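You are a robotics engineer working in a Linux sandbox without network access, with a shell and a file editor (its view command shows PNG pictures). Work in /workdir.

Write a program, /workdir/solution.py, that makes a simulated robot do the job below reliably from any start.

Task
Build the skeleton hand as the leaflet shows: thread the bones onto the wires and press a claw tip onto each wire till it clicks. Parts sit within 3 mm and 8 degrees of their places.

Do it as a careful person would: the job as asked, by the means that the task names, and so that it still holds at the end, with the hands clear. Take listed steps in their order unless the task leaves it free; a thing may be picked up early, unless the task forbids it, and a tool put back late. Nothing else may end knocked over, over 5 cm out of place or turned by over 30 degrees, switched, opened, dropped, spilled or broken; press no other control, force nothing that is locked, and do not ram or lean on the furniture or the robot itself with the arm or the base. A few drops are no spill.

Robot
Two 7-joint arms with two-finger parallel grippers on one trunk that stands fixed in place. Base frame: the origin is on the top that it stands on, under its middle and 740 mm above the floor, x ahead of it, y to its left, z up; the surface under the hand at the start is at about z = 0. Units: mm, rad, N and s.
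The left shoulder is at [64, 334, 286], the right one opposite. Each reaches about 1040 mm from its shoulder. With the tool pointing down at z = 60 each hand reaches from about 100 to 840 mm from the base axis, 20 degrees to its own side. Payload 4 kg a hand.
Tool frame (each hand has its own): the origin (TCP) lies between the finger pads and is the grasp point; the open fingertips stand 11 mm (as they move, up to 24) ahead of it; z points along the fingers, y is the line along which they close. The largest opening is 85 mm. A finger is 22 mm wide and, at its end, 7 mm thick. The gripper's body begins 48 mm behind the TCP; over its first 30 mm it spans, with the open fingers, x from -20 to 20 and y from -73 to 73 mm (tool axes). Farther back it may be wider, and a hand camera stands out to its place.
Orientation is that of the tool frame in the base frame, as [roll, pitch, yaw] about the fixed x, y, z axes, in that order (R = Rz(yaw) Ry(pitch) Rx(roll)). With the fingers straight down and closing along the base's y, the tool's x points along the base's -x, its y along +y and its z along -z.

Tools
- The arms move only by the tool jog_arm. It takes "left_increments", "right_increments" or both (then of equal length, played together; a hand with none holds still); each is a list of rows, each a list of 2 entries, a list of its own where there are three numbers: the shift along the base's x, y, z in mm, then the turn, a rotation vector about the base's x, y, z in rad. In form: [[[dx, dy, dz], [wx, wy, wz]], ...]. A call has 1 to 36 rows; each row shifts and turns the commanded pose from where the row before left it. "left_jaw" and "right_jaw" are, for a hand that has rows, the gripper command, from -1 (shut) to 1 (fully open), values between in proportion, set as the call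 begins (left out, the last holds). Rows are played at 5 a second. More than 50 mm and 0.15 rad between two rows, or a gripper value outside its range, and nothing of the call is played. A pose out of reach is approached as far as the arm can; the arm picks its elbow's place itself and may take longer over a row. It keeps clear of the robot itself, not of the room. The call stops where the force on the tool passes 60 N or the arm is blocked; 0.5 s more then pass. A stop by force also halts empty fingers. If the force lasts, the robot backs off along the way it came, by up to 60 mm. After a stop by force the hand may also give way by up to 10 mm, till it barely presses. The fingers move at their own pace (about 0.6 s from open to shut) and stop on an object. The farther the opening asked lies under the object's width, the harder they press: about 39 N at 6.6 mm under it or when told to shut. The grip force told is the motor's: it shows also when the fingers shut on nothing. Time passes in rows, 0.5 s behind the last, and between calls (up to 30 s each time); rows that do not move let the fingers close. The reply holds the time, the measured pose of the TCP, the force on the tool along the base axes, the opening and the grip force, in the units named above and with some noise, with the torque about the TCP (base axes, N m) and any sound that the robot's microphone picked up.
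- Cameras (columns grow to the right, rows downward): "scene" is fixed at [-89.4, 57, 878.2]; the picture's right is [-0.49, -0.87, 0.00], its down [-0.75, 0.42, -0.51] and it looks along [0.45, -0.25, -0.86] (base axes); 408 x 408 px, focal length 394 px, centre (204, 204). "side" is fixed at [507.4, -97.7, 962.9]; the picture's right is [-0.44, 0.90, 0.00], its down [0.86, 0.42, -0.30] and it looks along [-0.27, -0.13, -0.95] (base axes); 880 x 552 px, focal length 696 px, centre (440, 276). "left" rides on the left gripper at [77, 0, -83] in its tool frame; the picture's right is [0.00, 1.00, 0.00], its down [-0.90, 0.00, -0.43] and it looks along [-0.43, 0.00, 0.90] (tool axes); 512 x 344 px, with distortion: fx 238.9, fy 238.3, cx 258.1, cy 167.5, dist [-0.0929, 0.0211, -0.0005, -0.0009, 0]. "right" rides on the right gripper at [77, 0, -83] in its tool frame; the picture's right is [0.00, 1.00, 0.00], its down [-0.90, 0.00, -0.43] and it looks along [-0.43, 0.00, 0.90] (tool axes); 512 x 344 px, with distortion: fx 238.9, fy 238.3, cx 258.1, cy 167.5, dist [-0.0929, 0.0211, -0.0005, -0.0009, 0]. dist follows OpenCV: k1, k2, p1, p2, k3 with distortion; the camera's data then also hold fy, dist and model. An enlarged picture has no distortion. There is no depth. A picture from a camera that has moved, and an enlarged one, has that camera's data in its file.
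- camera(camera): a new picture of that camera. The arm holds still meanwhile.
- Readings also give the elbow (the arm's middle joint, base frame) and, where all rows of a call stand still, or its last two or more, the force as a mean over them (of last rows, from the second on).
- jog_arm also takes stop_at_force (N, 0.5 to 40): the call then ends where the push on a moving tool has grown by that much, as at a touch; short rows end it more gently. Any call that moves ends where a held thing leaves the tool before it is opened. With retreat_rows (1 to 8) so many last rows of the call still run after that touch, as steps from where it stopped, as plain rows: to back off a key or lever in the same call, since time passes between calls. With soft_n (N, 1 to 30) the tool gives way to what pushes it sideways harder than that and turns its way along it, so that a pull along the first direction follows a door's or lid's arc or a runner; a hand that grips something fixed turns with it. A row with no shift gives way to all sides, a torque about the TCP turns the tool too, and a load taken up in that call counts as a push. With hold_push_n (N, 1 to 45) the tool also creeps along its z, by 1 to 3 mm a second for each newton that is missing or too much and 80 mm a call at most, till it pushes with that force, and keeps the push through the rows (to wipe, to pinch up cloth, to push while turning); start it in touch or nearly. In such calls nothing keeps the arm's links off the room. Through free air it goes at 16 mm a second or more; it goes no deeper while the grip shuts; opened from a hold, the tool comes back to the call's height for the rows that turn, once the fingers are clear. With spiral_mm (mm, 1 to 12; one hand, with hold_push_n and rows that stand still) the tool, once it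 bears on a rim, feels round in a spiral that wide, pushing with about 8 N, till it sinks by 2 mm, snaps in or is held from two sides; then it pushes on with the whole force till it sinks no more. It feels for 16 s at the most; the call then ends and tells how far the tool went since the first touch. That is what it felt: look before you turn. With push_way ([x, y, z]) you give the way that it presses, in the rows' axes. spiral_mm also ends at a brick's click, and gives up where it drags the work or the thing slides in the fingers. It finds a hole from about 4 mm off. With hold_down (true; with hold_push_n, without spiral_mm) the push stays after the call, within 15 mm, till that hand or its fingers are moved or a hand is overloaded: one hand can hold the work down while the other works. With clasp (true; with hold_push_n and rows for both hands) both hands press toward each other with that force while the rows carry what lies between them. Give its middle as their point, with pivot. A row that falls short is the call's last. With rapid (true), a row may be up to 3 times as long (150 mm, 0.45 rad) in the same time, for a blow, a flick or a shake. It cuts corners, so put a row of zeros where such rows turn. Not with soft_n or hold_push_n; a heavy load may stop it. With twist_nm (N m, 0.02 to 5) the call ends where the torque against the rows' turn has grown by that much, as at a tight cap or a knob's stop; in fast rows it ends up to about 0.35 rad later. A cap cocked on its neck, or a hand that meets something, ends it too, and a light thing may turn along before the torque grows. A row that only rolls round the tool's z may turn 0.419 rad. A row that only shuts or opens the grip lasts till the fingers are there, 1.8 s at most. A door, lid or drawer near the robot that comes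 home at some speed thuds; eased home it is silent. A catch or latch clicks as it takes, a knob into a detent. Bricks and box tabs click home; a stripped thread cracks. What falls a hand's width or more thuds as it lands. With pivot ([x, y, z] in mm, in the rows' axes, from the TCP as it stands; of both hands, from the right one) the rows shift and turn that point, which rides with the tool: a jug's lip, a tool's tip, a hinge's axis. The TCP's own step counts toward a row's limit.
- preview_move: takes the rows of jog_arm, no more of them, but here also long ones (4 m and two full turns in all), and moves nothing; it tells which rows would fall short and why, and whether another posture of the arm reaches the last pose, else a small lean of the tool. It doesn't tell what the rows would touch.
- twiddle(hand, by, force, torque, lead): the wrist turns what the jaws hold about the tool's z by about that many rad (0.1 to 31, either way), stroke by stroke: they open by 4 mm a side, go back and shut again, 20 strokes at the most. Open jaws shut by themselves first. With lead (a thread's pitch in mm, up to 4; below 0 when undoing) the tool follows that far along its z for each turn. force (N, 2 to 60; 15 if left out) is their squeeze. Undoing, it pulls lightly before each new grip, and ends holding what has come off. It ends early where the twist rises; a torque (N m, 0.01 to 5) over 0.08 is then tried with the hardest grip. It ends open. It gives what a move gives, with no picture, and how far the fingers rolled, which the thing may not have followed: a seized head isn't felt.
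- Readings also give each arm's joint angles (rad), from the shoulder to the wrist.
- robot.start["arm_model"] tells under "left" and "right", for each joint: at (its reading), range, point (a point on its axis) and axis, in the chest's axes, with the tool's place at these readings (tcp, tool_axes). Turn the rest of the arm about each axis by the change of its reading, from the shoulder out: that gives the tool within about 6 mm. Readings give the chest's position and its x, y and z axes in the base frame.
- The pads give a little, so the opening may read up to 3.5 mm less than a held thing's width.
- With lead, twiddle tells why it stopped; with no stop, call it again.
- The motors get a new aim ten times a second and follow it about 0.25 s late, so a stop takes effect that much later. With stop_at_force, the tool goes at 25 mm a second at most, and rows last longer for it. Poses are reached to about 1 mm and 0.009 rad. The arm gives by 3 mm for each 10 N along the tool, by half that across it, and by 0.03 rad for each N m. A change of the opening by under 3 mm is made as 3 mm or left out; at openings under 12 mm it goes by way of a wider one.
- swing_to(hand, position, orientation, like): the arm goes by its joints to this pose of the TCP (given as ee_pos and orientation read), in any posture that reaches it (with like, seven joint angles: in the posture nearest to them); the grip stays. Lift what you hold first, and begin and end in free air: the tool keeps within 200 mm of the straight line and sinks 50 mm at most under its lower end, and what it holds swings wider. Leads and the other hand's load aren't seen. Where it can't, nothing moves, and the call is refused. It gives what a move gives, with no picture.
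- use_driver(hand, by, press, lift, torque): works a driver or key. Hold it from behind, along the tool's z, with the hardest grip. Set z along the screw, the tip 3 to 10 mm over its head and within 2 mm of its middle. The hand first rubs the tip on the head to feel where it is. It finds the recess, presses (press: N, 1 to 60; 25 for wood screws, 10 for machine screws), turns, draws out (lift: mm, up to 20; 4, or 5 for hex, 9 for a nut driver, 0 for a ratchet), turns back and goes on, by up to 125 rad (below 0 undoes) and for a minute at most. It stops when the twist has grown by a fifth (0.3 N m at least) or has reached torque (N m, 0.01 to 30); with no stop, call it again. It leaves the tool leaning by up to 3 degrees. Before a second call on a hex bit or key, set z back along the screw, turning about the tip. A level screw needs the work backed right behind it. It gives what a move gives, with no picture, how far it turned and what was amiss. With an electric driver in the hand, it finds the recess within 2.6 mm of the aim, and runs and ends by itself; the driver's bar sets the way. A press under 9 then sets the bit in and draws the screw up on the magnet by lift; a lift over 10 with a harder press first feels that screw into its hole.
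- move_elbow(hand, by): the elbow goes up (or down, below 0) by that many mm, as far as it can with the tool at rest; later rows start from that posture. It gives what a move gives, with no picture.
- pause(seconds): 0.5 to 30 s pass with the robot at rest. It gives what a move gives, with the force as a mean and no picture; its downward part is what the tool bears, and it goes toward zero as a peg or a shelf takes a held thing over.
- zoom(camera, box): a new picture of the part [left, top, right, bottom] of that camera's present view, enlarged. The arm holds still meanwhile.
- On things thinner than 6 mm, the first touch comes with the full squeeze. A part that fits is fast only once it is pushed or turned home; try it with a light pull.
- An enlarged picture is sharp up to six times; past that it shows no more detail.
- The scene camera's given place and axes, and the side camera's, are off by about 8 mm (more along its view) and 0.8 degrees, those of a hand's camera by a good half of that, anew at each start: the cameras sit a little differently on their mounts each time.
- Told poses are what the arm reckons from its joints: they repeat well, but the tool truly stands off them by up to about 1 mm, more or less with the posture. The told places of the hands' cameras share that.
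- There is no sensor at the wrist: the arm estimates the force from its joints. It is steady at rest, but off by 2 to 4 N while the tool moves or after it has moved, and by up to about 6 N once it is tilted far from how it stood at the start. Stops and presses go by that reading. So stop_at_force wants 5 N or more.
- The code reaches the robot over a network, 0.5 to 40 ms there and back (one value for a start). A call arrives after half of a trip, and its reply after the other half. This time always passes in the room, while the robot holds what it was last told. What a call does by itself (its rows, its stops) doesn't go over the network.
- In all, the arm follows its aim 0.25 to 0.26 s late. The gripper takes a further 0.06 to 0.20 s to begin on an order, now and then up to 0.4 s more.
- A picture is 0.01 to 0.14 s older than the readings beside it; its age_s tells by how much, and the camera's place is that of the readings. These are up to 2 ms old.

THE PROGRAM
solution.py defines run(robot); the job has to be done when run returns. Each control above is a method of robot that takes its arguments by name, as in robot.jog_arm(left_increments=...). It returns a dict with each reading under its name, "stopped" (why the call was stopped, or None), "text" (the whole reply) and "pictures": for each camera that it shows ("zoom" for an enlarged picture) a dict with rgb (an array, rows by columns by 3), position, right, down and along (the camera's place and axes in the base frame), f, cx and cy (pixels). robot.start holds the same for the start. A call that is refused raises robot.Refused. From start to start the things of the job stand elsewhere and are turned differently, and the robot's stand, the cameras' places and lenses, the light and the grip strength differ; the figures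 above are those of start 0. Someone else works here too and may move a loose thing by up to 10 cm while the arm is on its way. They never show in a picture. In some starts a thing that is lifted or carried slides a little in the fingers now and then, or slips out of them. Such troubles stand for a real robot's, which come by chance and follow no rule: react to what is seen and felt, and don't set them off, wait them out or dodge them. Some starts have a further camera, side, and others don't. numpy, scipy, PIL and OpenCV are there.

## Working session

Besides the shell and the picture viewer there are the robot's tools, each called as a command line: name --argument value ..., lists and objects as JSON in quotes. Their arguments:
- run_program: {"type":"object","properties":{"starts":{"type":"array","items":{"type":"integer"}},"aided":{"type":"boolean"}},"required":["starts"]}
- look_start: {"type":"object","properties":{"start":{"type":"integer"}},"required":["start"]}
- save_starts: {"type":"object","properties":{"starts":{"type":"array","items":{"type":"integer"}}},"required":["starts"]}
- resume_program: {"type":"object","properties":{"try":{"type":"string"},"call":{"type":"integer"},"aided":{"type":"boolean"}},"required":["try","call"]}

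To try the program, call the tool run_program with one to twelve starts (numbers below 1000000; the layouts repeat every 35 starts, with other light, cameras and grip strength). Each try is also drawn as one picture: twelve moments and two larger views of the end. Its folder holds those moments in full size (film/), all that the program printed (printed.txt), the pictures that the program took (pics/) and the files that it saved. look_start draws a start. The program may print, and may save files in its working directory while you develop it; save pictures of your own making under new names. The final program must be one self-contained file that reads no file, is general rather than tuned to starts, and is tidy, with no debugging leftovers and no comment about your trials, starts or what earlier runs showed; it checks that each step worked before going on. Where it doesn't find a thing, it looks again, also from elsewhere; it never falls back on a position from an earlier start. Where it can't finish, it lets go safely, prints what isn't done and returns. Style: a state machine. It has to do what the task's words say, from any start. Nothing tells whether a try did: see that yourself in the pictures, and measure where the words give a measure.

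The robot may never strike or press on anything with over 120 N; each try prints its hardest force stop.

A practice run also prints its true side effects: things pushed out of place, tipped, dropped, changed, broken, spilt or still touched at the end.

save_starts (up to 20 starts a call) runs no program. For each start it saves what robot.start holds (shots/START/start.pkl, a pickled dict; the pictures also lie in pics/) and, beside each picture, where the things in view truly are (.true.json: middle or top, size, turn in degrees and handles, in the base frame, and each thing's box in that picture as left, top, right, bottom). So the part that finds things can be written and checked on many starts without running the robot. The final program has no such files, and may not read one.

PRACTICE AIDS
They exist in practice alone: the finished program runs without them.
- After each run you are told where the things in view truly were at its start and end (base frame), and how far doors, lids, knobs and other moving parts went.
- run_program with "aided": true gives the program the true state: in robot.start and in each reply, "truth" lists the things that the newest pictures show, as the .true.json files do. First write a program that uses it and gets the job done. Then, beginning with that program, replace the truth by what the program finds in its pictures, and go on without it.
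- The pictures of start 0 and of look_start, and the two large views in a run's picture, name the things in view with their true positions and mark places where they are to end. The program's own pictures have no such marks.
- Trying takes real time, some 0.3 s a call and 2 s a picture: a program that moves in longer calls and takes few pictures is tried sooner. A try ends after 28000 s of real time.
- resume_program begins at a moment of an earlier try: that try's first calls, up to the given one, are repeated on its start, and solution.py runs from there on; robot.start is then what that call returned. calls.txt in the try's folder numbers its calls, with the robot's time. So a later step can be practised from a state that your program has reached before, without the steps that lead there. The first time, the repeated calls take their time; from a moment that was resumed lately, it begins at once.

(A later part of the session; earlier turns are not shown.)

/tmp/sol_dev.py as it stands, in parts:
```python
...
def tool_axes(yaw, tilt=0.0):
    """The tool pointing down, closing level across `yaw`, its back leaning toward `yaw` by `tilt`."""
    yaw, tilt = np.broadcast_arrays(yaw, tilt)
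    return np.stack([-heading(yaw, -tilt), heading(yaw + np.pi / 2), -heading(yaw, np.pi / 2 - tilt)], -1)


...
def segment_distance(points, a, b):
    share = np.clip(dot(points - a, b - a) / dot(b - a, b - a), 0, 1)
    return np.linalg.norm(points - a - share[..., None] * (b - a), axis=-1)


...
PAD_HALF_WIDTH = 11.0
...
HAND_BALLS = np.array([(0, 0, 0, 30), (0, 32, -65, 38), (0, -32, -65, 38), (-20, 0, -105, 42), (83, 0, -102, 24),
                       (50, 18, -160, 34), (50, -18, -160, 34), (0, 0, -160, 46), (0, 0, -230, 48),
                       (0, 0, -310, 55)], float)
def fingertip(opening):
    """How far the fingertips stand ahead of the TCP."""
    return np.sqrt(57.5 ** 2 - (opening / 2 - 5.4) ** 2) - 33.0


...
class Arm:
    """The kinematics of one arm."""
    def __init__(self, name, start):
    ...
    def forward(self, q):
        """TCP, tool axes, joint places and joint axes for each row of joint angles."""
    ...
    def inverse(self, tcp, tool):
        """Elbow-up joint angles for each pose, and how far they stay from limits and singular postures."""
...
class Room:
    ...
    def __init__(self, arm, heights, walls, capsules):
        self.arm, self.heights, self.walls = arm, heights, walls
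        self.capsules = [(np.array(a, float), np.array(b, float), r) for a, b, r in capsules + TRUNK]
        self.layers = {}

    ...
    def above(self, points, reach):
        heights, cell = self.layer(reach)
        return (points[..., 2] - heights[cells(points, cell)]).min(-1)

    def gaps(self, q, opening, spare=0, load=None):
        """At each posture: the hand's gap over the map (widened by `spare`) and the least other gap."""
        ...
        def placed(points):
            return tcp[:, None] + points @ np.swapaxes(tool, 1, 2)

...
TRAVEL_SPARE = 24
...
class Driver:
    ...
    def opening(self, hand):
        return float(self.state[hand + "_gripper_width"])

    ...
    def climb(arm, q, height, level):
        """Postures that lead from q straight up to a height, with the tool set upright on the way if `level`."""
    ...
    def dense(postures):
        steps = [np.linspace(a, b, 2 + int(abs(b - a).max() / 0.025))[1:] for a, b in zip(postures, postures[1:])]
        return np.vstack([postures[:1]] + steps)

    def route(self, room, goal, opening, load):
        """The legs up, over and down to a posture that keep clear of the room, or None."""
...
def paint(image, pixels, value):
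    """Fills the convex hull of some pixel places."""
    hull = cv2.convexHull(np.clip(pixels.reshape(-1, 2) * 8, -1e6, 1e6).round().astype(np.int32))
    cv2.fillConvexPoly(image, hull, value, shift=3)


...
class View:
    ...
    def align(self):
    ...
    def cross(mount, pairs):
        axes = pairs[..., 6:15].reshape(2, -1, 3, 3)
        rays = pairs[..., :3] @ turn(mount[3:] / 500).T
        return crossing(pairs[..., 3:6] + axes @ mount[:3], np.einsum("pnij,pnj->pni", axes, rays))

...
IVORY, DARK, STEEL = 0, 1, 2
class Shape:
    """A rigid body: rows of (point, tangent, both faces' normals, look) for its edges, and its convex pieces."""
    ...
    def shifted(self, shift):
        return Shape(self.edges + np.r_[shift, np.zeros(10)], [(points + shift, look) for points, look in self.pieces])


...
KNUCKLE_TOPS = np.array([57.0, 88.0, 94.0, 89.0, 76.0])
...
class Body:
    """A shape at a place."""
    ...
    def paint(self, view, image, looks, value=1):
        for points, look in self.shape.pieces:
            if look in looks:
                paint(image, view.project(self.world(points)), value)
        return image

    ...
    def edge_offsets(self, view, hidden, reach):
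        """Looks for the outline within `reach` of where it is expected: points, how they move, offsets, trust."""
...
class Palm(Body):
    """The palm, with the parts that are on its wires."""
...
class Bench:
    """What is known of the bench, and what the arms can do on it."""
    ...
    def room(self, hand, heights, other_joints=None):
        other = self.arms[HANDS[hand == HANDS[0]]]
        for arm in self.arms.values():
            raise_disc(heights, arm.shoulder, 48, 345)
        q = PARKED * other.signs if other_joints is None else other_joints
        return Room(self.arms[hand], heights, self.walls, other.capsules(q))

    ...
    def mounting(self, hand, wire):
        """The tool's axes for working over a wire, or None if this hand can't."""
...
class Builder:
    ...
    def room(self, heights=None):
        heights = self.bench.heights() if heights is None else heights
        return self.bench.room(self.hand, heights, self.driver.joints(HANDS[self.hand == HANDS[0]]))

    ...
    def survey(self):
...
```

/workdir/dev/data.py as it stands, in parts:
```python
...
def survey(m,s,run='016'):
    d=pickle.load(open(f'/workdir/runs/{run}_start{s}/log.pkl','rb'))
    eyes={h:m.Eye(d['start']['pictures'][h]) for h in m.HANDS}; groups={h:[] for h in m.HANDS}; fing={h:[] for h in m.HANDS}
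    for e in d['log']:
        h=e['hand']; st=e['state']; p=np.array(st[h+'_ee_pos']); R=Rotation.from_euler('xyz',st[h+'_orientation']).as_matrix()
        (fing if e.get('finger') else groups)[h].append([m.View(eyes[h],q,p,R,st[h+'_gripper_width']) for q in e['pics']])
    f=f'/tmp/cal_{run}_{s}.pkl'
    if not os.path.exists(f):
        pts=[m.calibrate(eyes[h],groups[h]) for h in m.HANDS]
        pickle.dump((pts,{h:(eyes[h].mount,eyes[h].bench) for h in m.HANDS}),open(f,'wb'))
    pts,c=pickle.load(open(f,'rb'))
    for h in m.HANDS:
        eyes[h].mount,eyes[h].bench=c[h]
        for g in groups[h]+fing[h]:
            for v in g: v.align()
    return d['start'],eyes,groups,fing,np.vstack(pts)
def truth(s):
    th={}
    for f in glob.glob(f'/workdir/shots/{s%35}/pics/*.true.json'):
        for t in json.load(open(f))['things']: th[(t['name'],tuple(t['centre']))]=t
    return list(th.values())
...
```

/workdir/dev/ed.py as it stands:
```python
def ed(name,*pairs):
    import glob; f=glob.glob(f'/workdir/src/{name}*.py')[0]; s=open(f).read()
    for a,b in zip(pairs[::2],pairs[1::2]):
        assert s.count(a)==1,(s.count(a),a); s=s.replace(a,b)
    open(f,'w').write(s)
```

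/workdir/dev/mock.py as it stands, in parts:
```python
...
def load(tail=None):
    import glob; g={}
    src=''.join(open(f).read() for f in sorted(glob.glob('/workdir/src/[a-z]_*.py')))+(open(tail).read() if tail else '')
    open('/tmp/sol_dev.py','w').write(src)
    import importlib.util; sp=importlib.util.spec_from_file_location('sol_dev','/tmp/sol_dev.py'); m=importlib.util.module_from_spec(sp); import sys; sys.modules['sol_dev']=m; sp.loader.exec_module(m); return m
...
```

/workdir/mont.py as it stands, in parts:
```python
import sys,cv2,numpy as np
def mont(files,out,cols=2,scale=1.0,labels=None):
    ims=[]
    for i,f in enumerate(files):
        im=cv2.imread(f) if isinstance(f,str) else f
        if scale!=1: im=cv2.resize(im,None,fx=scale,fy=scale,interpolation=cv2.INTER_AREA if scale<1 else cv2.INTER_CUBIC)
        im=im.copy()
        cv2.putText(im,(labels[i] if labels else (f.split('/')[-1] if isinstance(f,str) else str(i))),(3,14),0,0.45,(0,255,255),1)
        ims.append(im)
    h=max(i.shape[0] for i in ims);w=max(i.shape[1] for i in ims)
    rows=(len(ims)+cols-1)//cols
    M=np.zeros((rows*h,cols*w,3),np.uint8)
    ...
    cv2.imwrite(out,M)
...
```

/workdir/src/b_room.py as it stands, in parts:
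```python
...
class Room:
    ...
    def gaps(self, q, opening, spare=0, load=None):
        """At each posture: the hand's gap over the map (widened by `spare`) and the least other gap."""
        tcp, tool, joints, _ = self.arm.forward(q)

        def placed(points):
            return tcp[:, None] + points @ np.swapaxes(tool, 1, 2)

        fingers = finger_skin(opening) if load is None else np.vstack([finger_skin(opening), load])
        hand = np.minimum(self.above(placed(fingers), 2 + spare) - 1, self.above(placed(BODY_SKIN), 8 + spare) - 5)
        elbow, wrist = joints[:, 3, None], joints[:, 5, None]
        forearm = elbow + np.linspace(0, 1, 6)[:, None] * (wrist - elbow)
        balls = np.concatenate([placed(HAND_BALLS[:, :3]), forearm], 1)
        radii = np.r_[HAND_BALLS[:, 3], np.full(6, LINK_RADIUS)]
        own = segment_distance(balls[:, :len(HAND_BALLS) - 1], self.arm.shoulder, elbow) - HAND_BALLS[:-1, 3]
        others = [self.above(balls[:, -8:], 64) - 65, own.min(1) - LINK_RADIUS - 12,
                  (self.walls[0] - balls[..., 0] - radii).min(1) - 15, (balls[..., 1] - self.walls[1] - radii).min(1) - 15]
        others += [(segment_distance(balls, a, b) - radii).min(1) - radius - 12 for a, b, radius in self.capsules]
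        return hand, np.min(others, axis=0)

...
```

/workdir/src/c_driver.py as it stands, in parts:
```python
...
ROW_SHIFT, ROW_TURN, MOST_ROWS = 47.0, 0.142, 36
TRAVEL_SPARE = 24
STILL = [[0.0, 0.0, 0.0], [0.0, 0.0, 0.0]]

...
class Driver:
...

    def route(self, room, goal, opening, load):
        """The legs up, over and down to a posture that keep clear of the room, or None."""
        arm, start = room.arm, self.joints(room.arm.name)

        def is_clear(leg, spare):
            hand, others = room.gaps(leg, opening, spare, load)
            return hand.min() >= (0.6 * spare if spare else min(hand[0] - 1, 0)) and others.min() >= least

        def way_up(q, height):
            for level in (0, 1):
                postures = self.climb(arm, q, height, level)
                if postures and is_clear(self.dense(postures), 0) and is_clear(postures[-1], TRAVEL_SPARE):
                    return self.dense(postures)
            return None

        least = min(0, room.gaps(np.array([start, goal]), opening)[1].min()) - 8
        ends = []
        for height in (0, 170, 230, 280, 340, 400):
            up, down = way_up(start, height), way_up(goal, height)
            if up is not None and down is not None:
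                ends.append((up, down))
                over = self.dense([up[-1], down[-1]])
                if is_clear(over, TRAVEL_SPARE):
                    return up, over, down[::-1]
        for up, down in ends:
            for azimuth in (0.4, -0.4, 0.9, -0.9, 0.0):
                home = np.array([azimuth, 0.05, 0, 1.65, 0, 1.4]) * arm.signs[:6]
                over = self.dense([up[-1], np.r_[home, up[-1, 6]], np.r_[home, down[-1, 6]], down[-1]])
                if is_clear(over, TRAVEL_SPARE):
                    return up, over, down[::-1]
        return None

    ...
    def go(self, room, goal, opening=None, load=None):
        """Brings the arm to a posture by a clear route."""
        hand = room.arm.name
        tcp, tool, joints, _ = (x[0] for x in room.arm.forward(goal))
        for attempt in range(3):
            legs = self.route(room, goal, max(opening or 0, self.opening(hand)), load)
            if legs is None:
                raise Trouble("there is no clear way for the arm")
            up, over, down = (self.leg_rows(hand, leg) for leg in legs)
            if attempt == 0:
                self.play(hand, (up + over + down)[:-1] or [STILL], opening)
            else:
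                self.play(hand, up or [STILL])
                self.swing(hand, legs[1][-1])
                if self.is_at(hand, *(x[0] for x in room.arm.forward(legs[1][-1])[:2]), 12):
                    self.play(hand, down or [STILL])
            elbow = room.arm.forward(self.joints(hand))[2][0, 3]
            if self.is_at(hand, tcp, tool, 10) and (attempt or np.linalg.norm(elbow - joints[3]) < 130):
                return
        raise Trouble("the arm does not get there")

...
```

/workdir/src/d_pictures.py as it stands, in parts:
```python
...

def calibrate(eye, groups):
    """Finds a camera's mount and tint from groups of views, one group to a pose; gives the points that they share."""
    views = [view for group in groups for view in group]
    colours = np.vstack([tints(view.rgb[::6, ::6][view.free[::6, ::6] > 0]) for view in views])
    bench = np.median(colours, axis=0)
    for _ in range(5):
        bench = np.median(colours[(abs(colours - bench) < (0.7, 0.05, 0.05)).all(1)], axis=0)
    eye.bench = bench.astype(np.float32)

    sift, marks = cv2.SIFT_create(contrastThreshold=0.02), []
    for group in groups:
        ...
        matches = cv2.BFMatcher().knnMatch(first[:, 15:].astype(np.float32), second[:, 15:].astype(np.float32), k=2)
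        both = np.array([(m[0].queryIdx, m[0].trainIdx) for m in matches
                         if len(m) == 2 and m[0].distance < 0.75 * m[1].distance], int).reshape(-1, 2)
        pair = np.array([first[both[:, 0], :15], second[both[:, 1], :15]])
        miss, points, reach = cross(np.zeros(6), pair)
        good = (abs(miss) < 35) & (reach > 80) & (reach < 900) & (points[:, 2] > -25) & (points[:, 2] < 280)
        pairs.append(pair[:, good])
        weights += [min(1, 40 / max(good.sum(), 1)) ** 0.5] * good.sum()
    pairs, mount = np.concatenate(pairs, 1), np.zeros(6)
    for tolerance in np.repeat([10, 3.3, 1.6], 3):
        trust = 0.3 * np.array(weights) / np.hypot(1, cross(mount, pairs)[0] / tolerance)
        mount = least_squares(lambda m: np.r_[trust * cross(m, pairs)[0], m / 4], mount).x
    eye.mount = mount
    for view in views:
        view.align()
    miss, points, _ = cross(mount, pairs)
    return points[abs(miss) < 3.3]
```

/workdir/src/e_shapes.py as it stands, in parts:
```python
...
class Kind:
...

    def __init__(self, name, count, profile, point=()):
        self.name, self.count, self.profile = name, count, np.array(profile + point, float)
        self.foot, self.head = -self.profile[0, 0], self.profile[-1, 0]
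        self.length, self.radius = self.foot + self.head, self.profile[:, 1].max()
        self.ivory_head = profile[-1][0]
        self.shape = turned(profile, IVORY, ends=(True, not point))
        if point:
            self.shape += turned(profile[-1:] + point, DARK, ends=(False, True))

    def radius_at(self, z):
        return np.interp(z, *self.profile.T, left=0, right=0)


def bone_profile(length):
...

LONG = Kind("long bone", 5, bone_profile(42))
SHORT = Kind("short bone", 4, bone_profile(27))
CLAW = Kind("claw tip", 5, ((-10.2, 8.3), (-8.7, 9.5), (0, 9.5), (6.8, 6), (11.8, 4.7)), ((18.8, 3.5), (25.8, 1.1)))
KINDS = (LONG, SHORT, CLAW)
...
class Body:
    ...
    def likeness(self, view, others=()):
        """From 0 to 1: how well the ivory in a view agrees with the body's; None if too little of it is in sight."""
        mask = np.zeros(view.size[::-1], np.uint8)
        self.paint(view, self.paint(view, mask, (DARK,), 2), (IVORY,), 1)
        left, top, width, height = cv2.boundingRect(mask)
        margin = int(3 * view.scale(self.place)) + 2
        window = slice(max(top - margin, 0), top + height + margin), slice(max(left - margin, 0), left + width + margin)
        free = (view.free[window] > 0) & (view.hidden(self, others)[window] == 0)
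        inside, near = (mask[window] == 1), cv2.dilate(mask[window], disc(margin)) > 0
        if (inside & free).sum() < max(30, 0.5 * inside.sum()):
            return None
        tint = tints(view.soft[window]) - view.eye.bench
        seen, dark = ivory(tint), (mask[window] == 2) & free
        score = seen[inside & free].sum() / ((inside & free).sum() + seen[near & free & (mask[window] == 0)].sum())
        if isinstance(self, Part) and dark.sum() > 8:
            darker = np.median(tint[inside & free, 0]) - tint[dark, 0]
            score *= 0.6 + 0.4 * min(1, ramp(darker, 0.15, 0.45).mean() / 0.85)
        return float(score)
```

View /workdir/v/a.png

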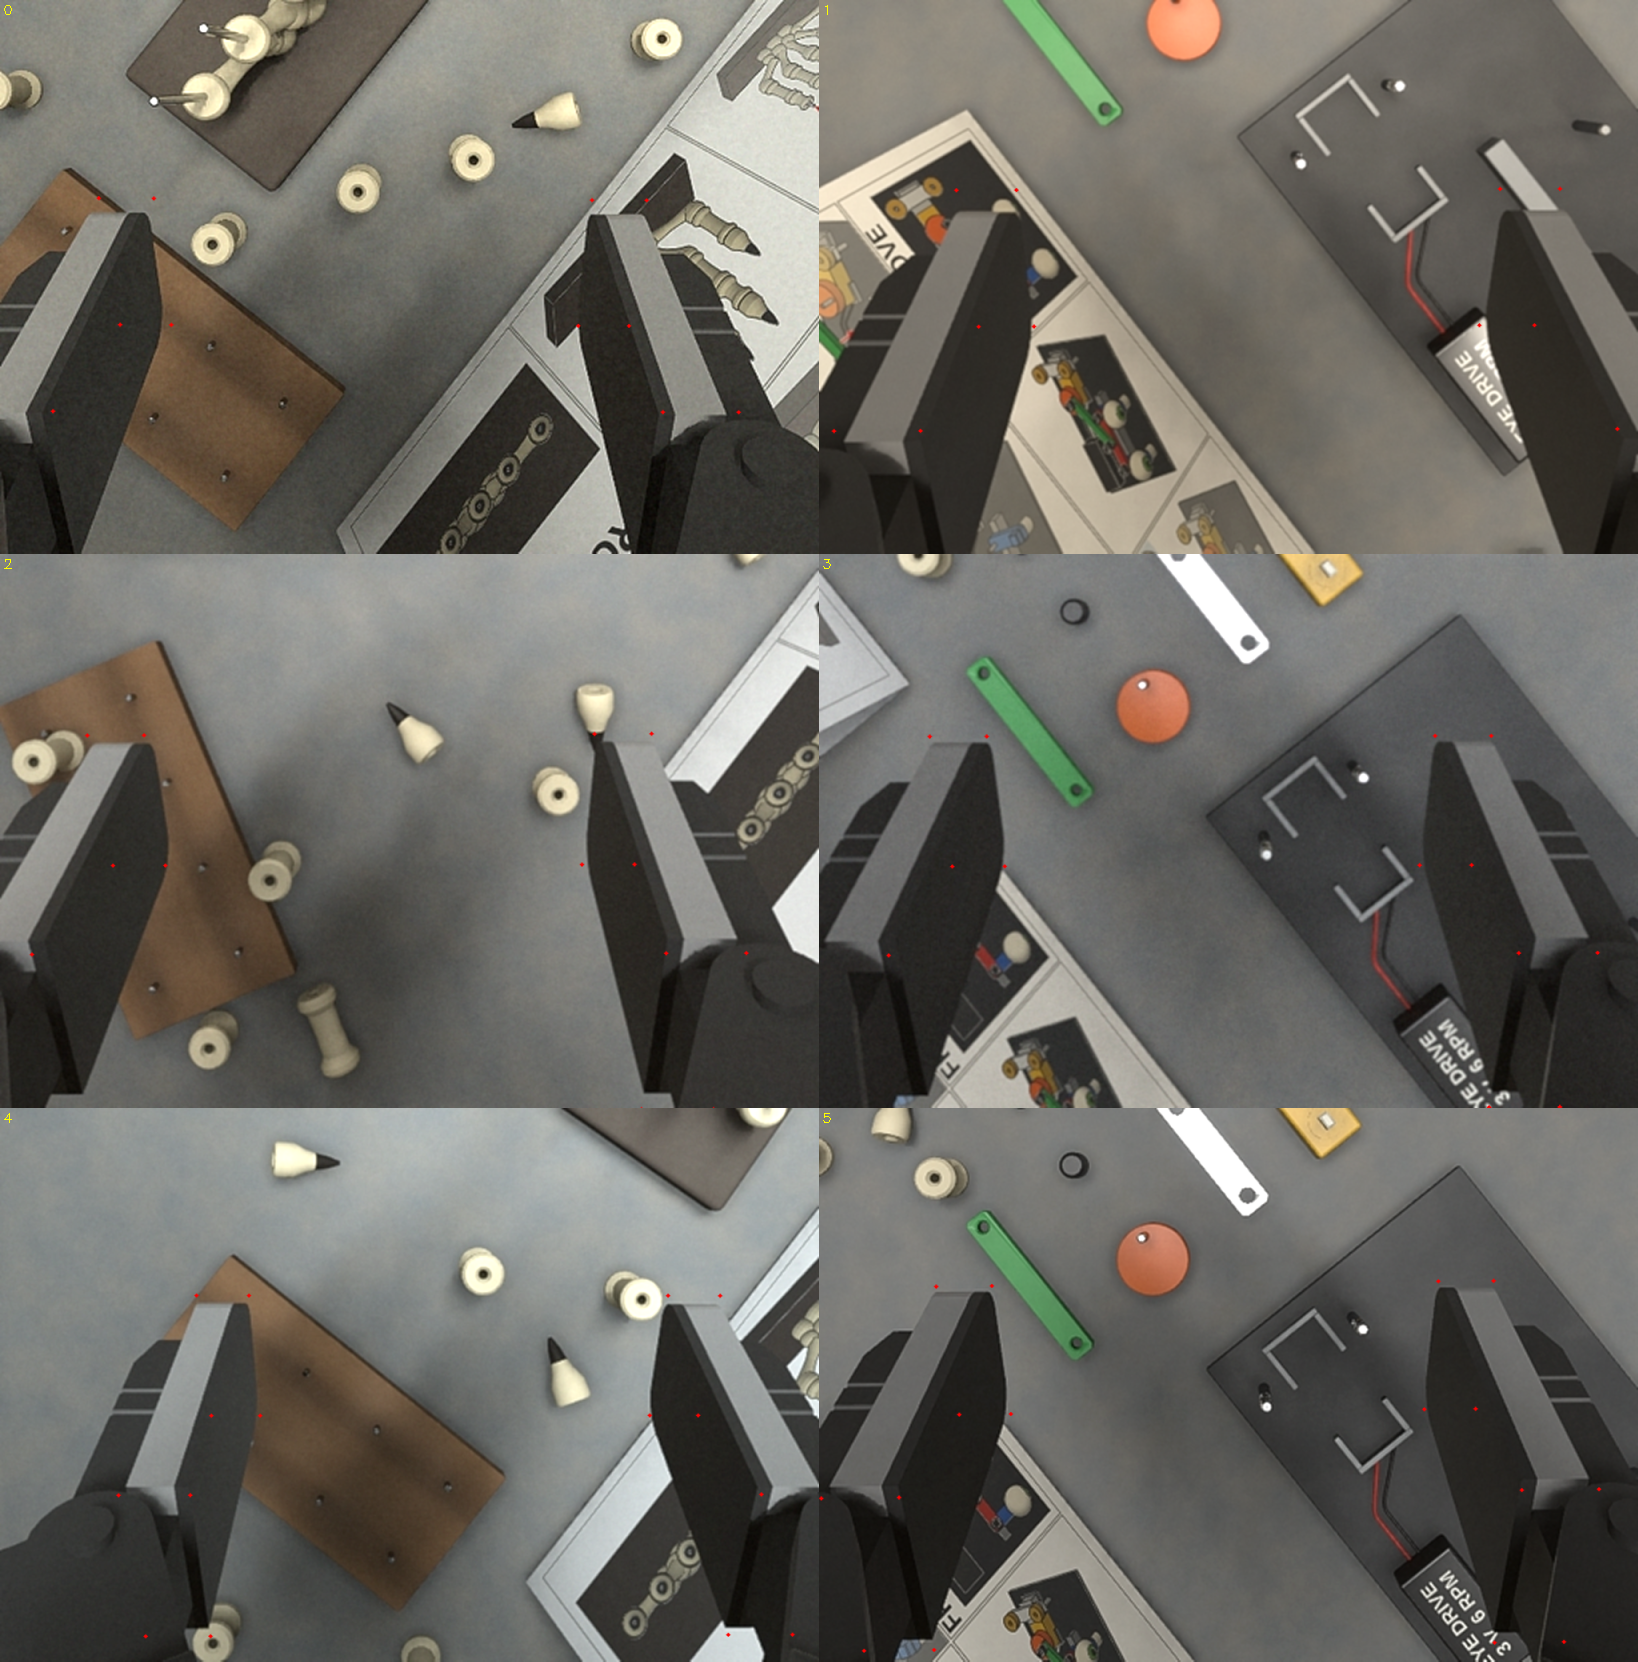

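```bash
cd /workdir; cat > dev/t_fing.py <<'E'
from dev.data import *
m=load(); np.set_printoptions(suppress=True,precision=2,linewidth=170)
def plates(v,which):
    tip,rows=m.fingertip(v.opening),[]
    for side in(-1,1):
        inner=side*(v.opening/2+1.3)
        if 'i' in which: rows+=[(11,inner,tip-b,0,0,1,1,0,0,-1,side*.01,0,m.DARK) for b in np.linspace(4,33,15)]
        if 'b' in which: rows+=[(11,inner+side*o,tip-37.5,0,1,0,1,0,0,-1,0,.01,m.DARK) for o in np.linspace(1,5,8)]
        if 'f' in which: rows+=[(11,inner+side*o,tip-1,0,1,0,1,0,0,-1,0,.01,m.STEEL) for o in np.linspace(1,4,8)]
    return m.Body(m.Shape(np.array(rows,float)),v.tcp,v.tool)
out=[]
for s in STARTS:
    st,eyes,groups,fing,pts=survey(m,s)
    for h in m.HANDS:
        o=[]
        for (v,) in fing[h]:
            v.free[:]=1
            for w in 'ibf':
                r=plates(v,w).edge_offsets(v,0*v.free,3.5); n=len(r)//2
                o+=[np.median(r[:n,6]),np.median(r[n:,6])] if n else [np.nan]*2
        out.append(o); print(s,h[0],np.array(o))
print(np.nanmean(out,0)); print(np.nanstd(out,0))
E
./py dev/t_fing.py
```

```text
0 r [ 1.12 -0.13 -1.57 -0.35 -1.33 -1.31  1.1  -0.27 -0.24 -0.57 -1.31  0.42]
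0 l [-0.15  0.28 -2.   -1.   -2.03 -2.05 -0.04  0.4  -1.43 -1.92 -2.17 -2.52]
1 r [ 0.22  0.65 -0.89 -1.11 -1.71  0.83  0.14  0.64 -0.25 -1.26 -0.9  -1.41]
1 l [-0.08  0.37 -1.36 -1.81  0.2  -2.01  0.14  0.66 -1.26 -1.57 -1.85 -1.96]
2 r [-0.2  -0.12 -1.57 -0.61 -0.   -0.89  0.08  0.26 -0.58 -1.27 -2.47  1.49]
2 l [ 0.06  0.88 -0.25 -1.21 -0.4  -1.06 -0.18  0.73 -0.4  -1.   -0.97 -1.07]
7 r [ 0.11  0.89 -0.39 -0.81 -1.66 -1.12  0.    0.85 -0.01 -0.95 -0.02 -1.22]
7 l [ 0.59  0.71 -1.62 -0.37 -0.95 -1.02  0.3   0.54 -0.24 -0.33 -0.96  1.93]
8 r [-0.24  0.78  0.16  0.81 -0.49 -0.95 -0.33  0.72  1.15  0.51 -0.71 -0.97]
8 l [ 0.31  0.78  1.24  0.28 -0.18 -0.3   0.06  0.57  0.96  1.25 -0.53 -0.18]
9 r [ 0.    0.06 -0.72 -0.63 -1.84 -1.25  0.11  0.12 -0.19 -1.16 -1.44 -1.41]
9 l [-0.08  0.69 -1.5  -1.88 -2.22 -1.48 -0.35  0.6  -0.97 -1.32 -1.62 -1.58]
10 r [ 2.73 -1.62 -0.14 -1.61 -1.22 -2.04  2.62 -1.88 -0.25 -0.53 -1.24 -1.21]
10 l [ 0.67  0.17  0.68 -0.02 -0.19 -0.33  0.65 -0.    0.22  0.89 -0.74 -0.46]
12 r [ 0.62  0.21 -0.1  -0.02 -0.55 -0.59  0.49  0.11  0.71  0.13 -1.19 -0.65]
12 l [ 0.84  0.59  0.43  0.04 -0.17 -0.68  0.65  0.24  0.2   0.28 -0.37 -0.34]
21 r [ 0.22 -0.45  0.43  0.48 -1.35 -0.64  0.6  -0.24  0.4  -0.24 -0.96 -0.89]
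21 l [-0.08  1.57 -0.65 -2.29 -1.39 -1.16 -0.5   1.23 -1.02 -1.21 -1.08 -1.04]
25 r [ 0.72  0.27 -0.44 -0.24 -1.3  -0.8   0.59  0.14  0.38 -0.13 -0.8  -0.81]
25 l [-0.12  0.56 -1.61 -1.75 -1.9  -1.87  0.05  0.68 -1.31 -1.35 -1.98 -1.68]
27 r [ 0.18  0.57 -0.34 -1.12 -1.71 -1.66  0.12  0.59 -0.45 -1.28 -1.48 -1.85]
27 l [-0.08  1.54  0.77 -0.44 -0.17 -0.29 -0.47  1.48  0.68 -0.21 -0.35 -0.31]
29 r [ 0.24  0.99  0.88  0.39 -0.35 -0.25 -0.13  0.84  1.13  0.46 -0.06 -0.06]
29 l [ 0.56  0.08 -0.72 -0.84 -1.15 -1.53  0.43 -0.09 -1.11  0.01 -1.28 -1.23]
[ 0.34  0.43 -0.47 -0.67 -1.   -1.02  0.25  0.37 -0.16 -0.53 -1.1  -0.79]
[0.62 0.64 0.9  0.81 0.72 0.67 0.63 0.63 0.76 0.82 0.62 1.  ]
```

```bash
cd /workdir; cat > dev/t_mount.py <<'E'
from dev.data import *
m=load(); np.set_printoptions(suppress=True,precision=2,linewidth=170)
for s in range(35):
    T=truth(s); P=[t for t in T if t['name']=='bony palm']; st=pickle.load(open(f'shots/{s}/start.pkl','rb'))
    if not P: print(s,'no palm'); continue
    P=P[0]; b=m.Bench({h:m.Arm(h,st) for h in m.HANDS}); b.leaflets=b.boards=b.clutter=np.zeros(m.MAP_SHAPE,np.float32); b.walls=(700,-700)
    key=[k for k in P if 'turn' in k][0]
    b.palm=m.Palm([*P['centre'][:2],0],np.radians(P[key]),[()]*5)
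    print(s,P['centre'][:2],P[key],{h[0]:''.join('-x'[b.mounting(h,w) is not None] for w in range(5)) for h in m.HANDS},[int(np.linalg.norm((b.palm.tip(w)-b.arms['right'].shoulder)[:2])) for w in range(5)],[int(np.linalg.norm((b.palm.tip(w)-b.arms['left'].shoulder)[:2])) for w in (0,4)],b.arms['right'].shoulder.round())
E
./py dev/t_mount.py
```

```text
Traceback (most recent call last):
  File "/workdir/dev/t_mount.py", line 7, in <module>
    key=[k for k in P if 'turn' in k][0]
        ~~~~~~~~~~~~~~~~~~~~~~~~~~~~~^^^
IndexError: list index out of range
```

```bash
cd /workdir; ./py - <<'E'
from dev.data import *
print([t for t in truth(0) if t['name'] in('bony palm','claw tip')][:2])
E
```

```text
[{'name': 'bony palm', 'centre': [297.0, -195.0, 87.0], 'size': [190.0, 100.0, 173.0], 'yaw': -90.0, 'tilt': 0, 'foot_top_z': [0.0, 173.0], 'box': [57, -20, 206, 36]}, {'name': 'claw tip', 'centre': [417.0, -81.0, 7.0], 'size': [19.0, 19.0, 36.0], 'yaw': 30.0, 'tilt': 106, 'foot_top_z': [-10.0, 23.0], 'box': [214, 62, 226, 85]}]
```

```bash
cd /workdir; sed -i "s/key=\[k for k in P if 'turn' in k\]\[0\]/key='yaw'/" dev/t_mount.py; ./py dev/t_mount.py
```

```text
0 [297.0, -195.0] -90.0 {'r': 'xxxxx', 'l': 'xxxxx'} [314, 291, 272, 257, 246] [511, 637] [  60. -330.  286.]
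1 [297.0, -195.0] -90.0 {'r': 'xxxxx', 'l': 'xxxxx'} [314, 291, 272, 257, 246] [511, 637] [  60. -330.  286.]
2 [186.0, -237.0] -93.0 {'r': '-----', 'l': 'xxx--'} [209, 180, 156, 137, 125] [511, 645] [  60. -330.  286.]
3 [297.0, -95.0] -90.0 {'r': 'xxxxx', 'l': 'xxxxx'} [388, 358, 333, 310, 290] [425, 545] [  60. -330.  286.]
4 [220.0, -27.0] -84.0 {'r': 'xxxxx', 'l': 'xxxxx'} [404, 371, 342, 314, 289] [323, 455] [  60. -330.  286.]
5 [296.0, -158.0] 91.0 {'r': 'xxxxx', 'l': 'xxxxx'} [257, 273, 292, 312, 335] [608, 482] [  60. -330.  286.]
6 [361.0, -114.0] 88.0 {'r': 'xxxxx', 'l': 'xxxxx'} [331, 350, 370, 392, 414] [596, 483] [  60. -330.  286.]
7 [297.0, -195.0] -90.0 {'r': 'xxxxx', 'l': 'xxxxx'} [314, 291, 272, 257, 246] [511, 637] [  60. -330.  286.]
8 [227.0, -178.0] 35.0 {'r': '--xxx', 'l': 'xxxxx'} [154, 192, 226, 259, 292] [559, 519] [  60. -330.  286.]
9 [247.0, -57.0] -93.0 {'r': 'xxxxx', 'l': 'xxxxx'} [394, 360, 330, 302, 275] [368, 489] [  60. -330.  286.]
10 [192.0, 82.0] -108.0 {'r': 'xxxxx', 'l': '-xxxx'} [504, 466, 432, 398, 365] [236, 330] [  60. -330.  286.]
11 [258.0, -25.0] 117.0 {'r': 'xxxxx', 'l': 'xxxxx'} [333, 347, 363, 381, 401] [478, 339] [  60. -330.  286.]
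12 [392.0, -76.0] -176.0 {'r': 'xxxxx', 'l': 'xxxxx'} [479, 446, 418, 390, 364] [568, 488] [  60. -330.  286.]
13 [284.0, -77.0] -95.0 {'r': 'xxxxx', 'l': 'xxxxx'} [397, 365, 337, 311, 286] [406, 521] [  60. -330.  286.]
14 [252.0, -137.0] -92.0 {'r': 'xxxx-', 'l': 'xxxxx'} [328, 298, 272, 248, 227] [440, 566] [  60. -330.  286.]
15 [293.0, -62.0] -166.0 {'r': 'xxxxx', 'l': 'xxxxx'} [416, 383, 355, 327, 302] [481, 441] [  60. -330.  286.]
16 [304.0, -190.0] -93.0 {'r': 'xxxxx', 'l': 'xxxxx'} [325, 300, 281, 264, 251] [512, 634] [  60. -330.  286.]
17 [197.0, -36.0] -179.0 {'r': 'xxxxx', 'l': 'xxxxx'} [361, 340, 324, 310, 301] [420, 373] [  60. -330.  286.]
18 [275.0, -158.0] 170.0 {'r': 'xxxxx', 'l': 'xxxxx'} [327, 298, 275, 254, 236] [576, 498] [  60. -330.  286.]
19 [244.0, -100.0] 85.0 {'r': '-xxxx', 'l': 'xxxxx'} [237, 266, 294, 323, 352] [532, 409] [  60. -330.  286.]
20 [290.0, -66.0] -84.0 {'r': 'xxxxx', 'l': 'xxxxx'} [402, 374, 350, 327, 308] [393, 519] [  60. -330.  286.]
21 [257.0, -21.0] -90.0 {'r': 'xxxxx', 'l': 'xxxxx'} [428, 395, 366, 338, 312] [341, 462] [  60. -330.  286.]
22 [230.0, -127.0] -107.0 {'r': 'xxxx-', 'l': 'xxxxx'} [332, 296, 264, 233, 204] [432, 542] [  60. -330.  286.]
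23 [292.0, -168.0] 61.0 {'r': '-xxxx', 'l': 'xxxxx'} [220, 252, 282, 313, 344] [594, 512] [  60. -330.  286.]
24 [259.0, -219.0] -95.0 {'r': 'xxx--', 'l': 'xxxxx'} [274, 248, 227, 210, 198] [519, 645] [  60. -330.  286.]
25 [333.0, -164.0] -96.0 {'r': 'xxxxx', 'l': 'xxxxx'} [367, 341, 319, 300, 284] [507, 620] [  60. -330.  286.]
26 [211.0, -204.0] -79.0 {'r': '-----', 'l': 'xxxxx'} [240, 215, 196, 182, 174] [483, 621] [  60. -330.  286.]
27 [277.0, 200.0] 5.0 {'r': 'xxxxx', 'l': '-xxxx'} [543, 557, 572, 588, 606] [199, 309] [  60. -330.  286.]
28 [160.0, -158.0] -74.0 {'r': 'x----', 'l': 'xxxx-'} [254, 223, 199, 177, 160] [426, 564] [  60. -330.  286.]
29 [347.0, -145.0] -90.0 {'r': 'xxxxx', 'l': 'xxxxx'} [385, 360, 341, 324, 310] [494, 613] [  60. -330.  286.]
30 [211.0, -219.0] -9.0 {'r': '----x', 'l': '-xxxx'} [146, 165, 187, 212, 239] [543, 600] [  60. -330.  286.]
31 [341.0, -85.0] -89.0 {'r': 'xxxxx', 'l': 'xxxxx'} [422, 395, 372, 351, 333] [442, 558] [  60. -330.  286.]
32 [233.0, -32.0] -88.0 {'r': 'xxxxx', 'l': 'xxxxx'} [407, 373, 344, 316, 289] [336, 463] [  60. -330.  286.]
33 [401.0, -103.0] -19.0 {'r': 'xxxxx', 'l': 'xxxxx'} [370, 389, 409, 431, 453] [492, 608] [  60. -330.  286.]
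34 [394.0, -179.0] 85.0 {'r': 'xxxxx', 'l': '-xxxx'} [337, 351, 366, 384, 403] [666, 557] [  60. -330.  286.]
```

```bash
cd /workdir; cat > dev/t_mount2.py <<'E'
from dev.data import *
m=load(); np.set_printoptions(suppress=True,precision=0,linewidth=170)
def parts(room,q,opening):
    tcp,tool,joints,_=room.arm.forward(q); placed=lambda p:tcp[:,None]+p@np.swapaxes(tool,1,2)
    elbow,wrist=joints[:,3,None],joints[:,5,None]; forearm=elbow+np.linspace(0,1,6)[:,None]*(wrist-elbow)
    balls=np.concatenate([placed(m.HAND_BALLS[:,:3]),forearm],1); radii=np.r_[m.HAND_BALLS[:,3],np.full(6,50)]
    return np.r_[room.above(placed(m.BODY_SKIN),12)-5,room.above(balls[:,-8:],64)-65,[((m.segment_distance(balls,a,b)-radii).min(1)-r-12)[0] for a,b,r in room.capsules]]
for s,ws in((2,(3,4)),(28,(4,)),(30,(0,))):
    P=[t for t in truth(s) if t['name']=='bony palm'][0]; st=pickle.load(open(f'shots/{s}/start.pkl','rb'))
    b=m.Bench({h:m.Arm(h,st) for h in m.HANDS}); b.leaflets=b.boards=b.clutter=np.zeros(m.MAP_SHAPE,np.float32); b.walls=(700,-700)
    b.palm=m.Palm([*P['centre'][:2],0],np.radians(P['yaw']),[()]*5); room=b.room('left',np.zeros(m.MAP_SHAPE,np.float32))
    for w in ws:
      print(s,w,b.palm.tip(w))
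      for flip in(0,np.pi):
        for z in(m.KNUCKLE_TOPS[w]+28,218):
            q,sl=room.arm.inverse((b.palm.tip(w)*(1,1,0)+z*m.UP)[None],m.tool_axes(b.palm.yaw+flip)[None]); print('  ',round(flip),z,'slack %.2f'%sl[0],parts(room,q,33))
a=b.arms['right']; print(a.forward(m.PARKED*a.signs)[2][0],a.forward(m.PARKED*a.signs)[0],a.upper,a.fore,a.offset)
E
./py dev/t_mount2.py
```

```text
2 3 [ 184. -271.  168.]
   0 117.0 slack 0.04 [160. 282.  10.  15. 190. 356. 422. 450. 219. 194. 129. 288.]
   0 218 slack 0.04 [261. 383.  10.   5. 107. 310. 404. 427. 267. 250. 133. 266.]
   3 117.0 slack 0.70 [160. 282.   8.   3. 190. 356. 422. 450. 227. 217. 129. 288.]
   3 218 slack 0.53 [261. 383.  10.   2. 107. 310. 404. 427. 267. 250. 133. 266.]
2 4 [ 182. -304.  156.]
   0 104.0 slack 0.02 [-198.  269.   -6.    2.  194.  375.  451.  476.  233.  212.  122.  315.]
   0 218 slack 0.02 [-84. 383.  -6. -11.  99. 321. 428. 449. 291. 274. 124. 293.]
   3 104.0 slack 0.53 [-198.  269.   -6.    2.  194.  375.  451.  476.  250.  243.  122.  315.]
   3 218 slack 0.32 [-84. 383.  -6. -11.  99. 321. 428. 449. 291. 278. 124. 293.]
28 4 [ 178. -222.  156.]
   0 104.0 slack -0.16 [147. 269.  32.  38. 212. 345. 400. 429. 166. 139. 135. 263.]
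   0 218 slack -0.16 [261. 383.  32.  27. 123. 304. 380. 408. 229. 209. 140. 233.]
   3 104.0 slack 0.81 [147. 269.  31.  28. 212. 345. 400. 429. 190. 175. 135. 263.]
   3 218 slack 0.69 [261. 383.  32.  26. 123. 304. 380. 408. 229. 208. 140. 233.]
30 0 [ 140. -208.  110.]
   0 85.0 slack 0.71 [128. 250.  17.  22. 220. 344. 404. 431. 140. 123. 112. 247.]
   0 218 slack 0.73 [261. 383.  17.  13. 114. 306. 381. 409. 199. 182. 121. 212.]
   3 85.0 slack 0.71 [128. 250.  18.  24. 220. 344. 404. 431. 140. 123. 112. 247.]
   3 218 slack 0.73 [261. 383.  18.  13. 115. 306. 381. 409. 199. 182. 121. 212.]
[[  60. -330.  158.]
 [  64. -334.  286.]
 [  68. -338.  496.]
 [  64. -334.  707.]
 [ 141. -245.  879.]
 [ 183. -202.  966.]
 [ 291.  -90. 1027.]] [[ 383.    5. 1078.]] 420.8293164836697 314.36398403518183 1.123439250485717
```

look_start --start 2

```text
time: 0.0
left_ee_pos: [536.8, -81.0, 297.7]
left_orientation: [3.142, -0.002, -3.142]
left_wrist_force: [0.0, 0.0, 0.0]
left_wrist_torque: [0.0, 0.0, 0.0]
left_gripper_width: 85.3
left_grip_force: 0.0
left_joint angles: [0.728, 0.86, 0.072, 0.559, -0.056, 1.724, 2.452]
left_elbow: [302.1, 122.0, 560.0]
right_ee_pos: [415.2, -468.9, 312.2]
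right_orientation: [3.14, 0.0, -3.141]
right_wrist_force: [0.0, 0.0, 0.0]
right_wrist_torque: [0.0, 0.0, 0.0]
right_gripper_width: 85.3
right_grip_force: 0.0
right_joint angles: [0.452, 0.269, 1.075, 1.662, -0.241, 1.358, -2.482]
right_elbow: [169.2, -287.0, 690.2]
chest position: [0.1, -0.1, 285.7]
chest axes: [[1.0, 0.0, 0.0], [0.0, 1.0, 0.0], [0.0, 0.0, 1.0]]
pictures: runs/019_start2/pics/000_scene.png, runs/019_start2/pics/000_right.png, runs/019_start2/pics/000_left.png, runs/019_start2/pics/000_side.png
```

View /workdir/runs/019_start2/pics/000_side.png

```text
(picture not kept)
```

```bash
cd /workdir; cat dev/ed.py; cp -r src /tmp/src_v1; ./py - <<'E'
from dev.ed import ed
# ---- room
ed('b','self.above(placed(fingers), 2 + spare) - 1,','self.above(placed(fingers), 2 + spare) - 0.3,')
# ---- driver: graded routes
ed('c','''    def route(self, room, goal, opening, load):
        """The legs up, over and down to a posture that keep clear of the room, or None."""
        arm, start = room.arm, self.joints(room.arm.name)

        def is_clear(leg, spare):
            hand, others = room.gaps(leg, opening, spare, load)
            return hand.min() >= (0.6 * spare if spare else min(hand[0] - 1, 0)) and others.min() >= least

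        def way_up(q, height):
            for level in (0, 1):
                postures = self.climb(arm, q, height, level)
                if postures and is_clear(self.dense(postures), 0) and is_clear(postures[-1], TRAVEL_SPARE):
''','''    def route(self, room, goal, opening, load, berth):
        """The legs up, over and down to a posture that give the room a berth, or None."""
        arm, start = room.arm, self.joints(room.arm.name)

        def is_clear(leg, spare):
            hand, others = room.gaps(leg, opening, spare, load)
            return hand.min() >= (0.6 * spare if spare else min(hand[0] - 1, 0)) and others.min() >= least

        def way_up(q, height):
            for level in (0, 1):
                postures = self.climb(arm, q, height, level)
                if postures and is_clear(self.dense(postures), 0) and is_clear(postures[-1], berth):
''','''                if is_clear(over, TRAVEL_SPARE):
                    return up, over, down[::-1]
        for up''','''                if is_clear(over, berth):
                    return up, over, down[::-1]
        for up''','''                if is_clear(over, TRAVEL_SPARE):
                    return up, over, down[::-1]
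        return None''','''                if is_clear(over, berth):
                    return up, over, down[::-1]
        return None''','TRAVEL_SPARE = 24\n','BERTHS = (24, 10, 2)\n',
'''            legs = self.route(room, goal, max(opening or 0, self.opening(hand)), load)
''','''            widest = max(opening or 0, self.opening(hand))
            legs = next(filter(None, (self.route(room, goal, widest, load, berth) for berth in BERTHS)), None)
''')
# ---- calibration with the fingers
ed('d','''def calibrate(eye, groups):
    """Finds a camera's mount and tint from groups of views, one group to a pose; gives the points that they share."""
''','''def finger_offsets(view, reach):
    """How the borders of the fingers' grey plates lie off their places in a view, as `Body.edge_offsets` tells it."""
    tip, rows = fingertip(view.opening), []
    for side in (-1, 1):
        inner = side * (view.opening / 2 + 1.65)
        rows += [(inner, tip - back, 0, 0, 1, side, 0, DARK) for back in np.linspace(5, 33, 15)]
        for back, look in ((38.1, DARK), (2.9, STEEL)):
            rows += [(inner + side * out, tip - back, 0, 1, 0, 0, 1, look) for out in np.linspace(1, 4, 8)]
    edges = np.array([(PAD_HALF_WIDTH, *row[:5], 1, 0, 0, -1, row[5] / 100, row[6] / 100, row[7]) for row in rows])
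    view.align()
    view.free[:] = 1
    plates = Body(Shape(edges).shifted((view.tcp - view.origin) @ view.tool), view.origin, view.tool)
    offsets = plates.edge_offsets(view, 0 * view.free, reach)
    return np.c_[offsets[:, :3] @ view.told_axes, offsets[:, 3:6] @ view.told_axes / 500, offsets[:, 6:]]


def calibrate(eye, groups, closeups):
    """Finds a camera's mount and tint from groups of views, one group to a pose, and from close views of the fingers.

    Gives the points that the groups share.
    """
''','''    pairs, mount = np.concatenate(pairs, 1), np.zeros(6)
    for tolerance in np.repeat([10, 3.3, 1.6], 3):
        trust = 0.3 * np.array(weights) / np.hypot(1, cross(mount, pairs)[0] / tolerance)
        mount = least_squares(lambda m: np.r_[trust * cross(m, pairs)[0], m / 4], mount).x
    eye.mount = mount
    for view in views:
        view.align()
    miss, points, _ = cross(mount, pairs)
''','''    pairs, borders = np.concatenate(pairs, 1), np.zeros((0, 8))
    for tolerance, reach in zip(np.repeat([10, 3.3, 1.6, 1.6], [3, 3, 2, 5]), [0] * 8 + [4, 3, 2, 1.2, 0.8]):
        if reach:
            borders = np.vstack([finger_offsets(view, reach) for view in closeups])
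        trust = 0.3 * np.array(weights) / np.hypot(1, cross(eye.mount, pairs)[0] / tolerance)
        sure = np.sqrt(borders[:, 7]) / np.hypot(1, 2 * borders[:, 6] / max(reach, 0.1))
        eye.mount = least_squares(lambda mount: np.r_[trust * cross(mount, pairs)[0], mount / 4,
                                                      sure * (borders[:, 6] + borders[:, :6] @ (mount - eye.mount))], eye.mount).x
    for view in views:
        view.align()
    miss, points, _ = cross(eye.mount, pairs)
''')
# ---- likeness: the dark point of a claw hides ivory when it is nearer
ed('e','''        self.paint(view, self.paint(view, mask, (DARK,), 2), (IVORY,), 1)
''','''        point_first = isinstance(self, Part) and self.axes[:, 2] @ (view.origin - self.place) > 0
        for look in (IVORY, DARK) if point_first else (DARK, IVORY):
            self.paint(view, mask, (look,), 1 + look)
''','''    def __init__(self, name, count, profile, point=()):
        self.name, self.count, self.profile = name, count, np.array(profile + point, float)
''','''    def __init__(self, name, profile, point=()):
        self.name, self.profile = name, np.array(profile + point, float)
''','''        self.ivory_head = profile[-1][0]
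''','''        self.ivory_head = profile[-1][0]
        self.rim = self.profile[self.profile[:, 1] == self.radius, 0][-2:]
''','''
    def radius_at(self, z):
        return np.interp(z, *self.profile.T, left=0, right=0)
''','','"long bone", 5,','"long bone",','"short bone", 4,','"short bone",','"claw tip", 5,','"claw tip",')
E
sed -i 's/pts=\[m.calibrate(eyes\[h\],groups\[h\]) for h in m.HANDS\]/pts=[m.calibrate(eyes[h],groups[h],[g[0] for g in fing[h]]) for h in m.HANDS]/' dev/data.py; mkdir -p /tmp/oldcal; mv /tmp/cal_016_* /tmp/oldcal/; sed -i 's/v.opening\/2+1.3)/v.opening\/2+1.65)/; s/tip-37.5/tip-38.1/; s/tip-1,/tip-2.9,/' dev/t_fing.py; time ./py dev/t_fing.py
```

```text
def ed(name,*pairs):
    import glob; f=glob.glob(f'/workdir/src/{name}*.py')[0]; s=open(f).read()
    for a,b in zip(pairs[::2],pairs[1::2]):
        assert s.count(a)==1,(s.count(a),a); s=s.replace(a,b)
    open(f,'w').write(s)
0 r [ 0.03  0.03 -0.47  0.56 -0.06 -0.03  0.03 -0.    0.5   0.12 -0.11  1.59]
0 l [ 0.01  0.02 -0.08  0.72  0.09 -0.05 -0.08 -0.05  0.26  0.3  -0.13 -0.51]
1 r [ 0.03  0.04  0.32  0.28 -0.34  0.85  0.02  0.03  0.52  0.06 -0.12 -0.19]
1 l [-0.06 -0.03  0.11  0.62  0.31 -0.16  0.1   0.14  0.19  0.2   0.02 -0.09]
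2 r [-0.01 -0.05 -0.1   0.54 -0.05 -0.12 -0.02  0.01  0.53  0.11 -0.73  2.84]
2 l [ 0.05  0.07  0.33 -0.31  0.36  0.04 -0.13 -0.09  0.1   0.47  0.06 -0.05]
7 r [ 0.05  0.06  0.36  0.27 -0.49 -0.04  0.02  0.04  0.64  0.27 -0.62 -0.04]
7 l [ 0.12  0.06 -0.23  0.74  0.01 -0.01 -0.06 -0.01  0.66  0.71 -0.02  1.19]
8 r [ 0.    0.04 -0.34  0.63 -0.07 -0.61 -0.12 -0.11  0.66  0.26 -0.31 -0.58]
8 l [ 0.03  0.05  0.64  0.31  0.03 -0.04 -0.12 -0.12  0.08  0.7  -0.31  0.03]
9 r [-0.   -0.    0.18  0.31 -0.4   0.16 -0.1  -0.13  0.63 -0.16 -0.08 -0.03]
9 l [ 0.07  0.05 -0.19  0.15 -0.46  0.23 -0.25 -0.14 -0.24  0.43  0.08  0.1 ]
10 r [ 0.06 -0.05 -0.09  0.38 -0.21 -1.31 -0.06 -0.03  0.53 -0.16  0.05  0.03]
10 l [-0.03  0.04  0.89 -0.07  0.32  0.22 -0.03 -0.11  0.38  0.73 -0.25  0.04]
12 r [ 0.04 -0.   -0.03 -0.06  0.1   0.07 -0.1  -0.08  0.6   0.22 -0.58  0.  ]
12 l [ 0.02  0.09  0.25  0.31  0.19 -0.23  0.02 -0.07  0.31  0.38  0.01  0.06]
21 r [-0.09 -0.06  0.31  0.43 -0.72  0.13  0.02 -0.05  0.64 -0.24 -0.11 -0.04]
21 l [ 0.05  0.09  0.54 -0.16 -0.02  0.14 -0.13 -0.11 -0.23  0.88  0.14  0.14]
25 r [ 0.05  0.01  0.05  0.08 -0.47  0.06 -0.05 -0.02  0.64  0.17  0.01 -0.01]
25 l [-0.03  0.01  0.02  0.31  0.05 -0.05  0.06  0.06  0.28  0.51 -0.11  0.78]
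27 r [ 0.03  0.02 -0.34  0.35 -0.49 -0.69 -0.    0.    0.52 -0.03 -0.23 -0.82]
27 l [ 0.07 -0.04  0.45 -0.04  0.1   0.07 -0.09  0.08  0.33  0.15 -0.08  0.  ]
29 r [ 0.06  0.06  0.38  0.21 -0.22  0.02 -0.15 -0.03  0.62  0.08  0.07  0.09]
29 l [ 0.07  0.04  0.46  0.06  0.17 -0.22 -0.14 -0.15  0.24  0.49 -0.02  0.05]
[ 0.03  0.02  0.14  0.28 -0.09 -0.07 -0.06 -0.04  0.39  0.28 -0.14  0.19]
[0.05 0.04 0.33 0.28 0.29 0.38 0.08 0.08 0.26 0.29 0.22 0.74]
real	0m53.148s
user	0m58.047s
sys	0m7.532s
```

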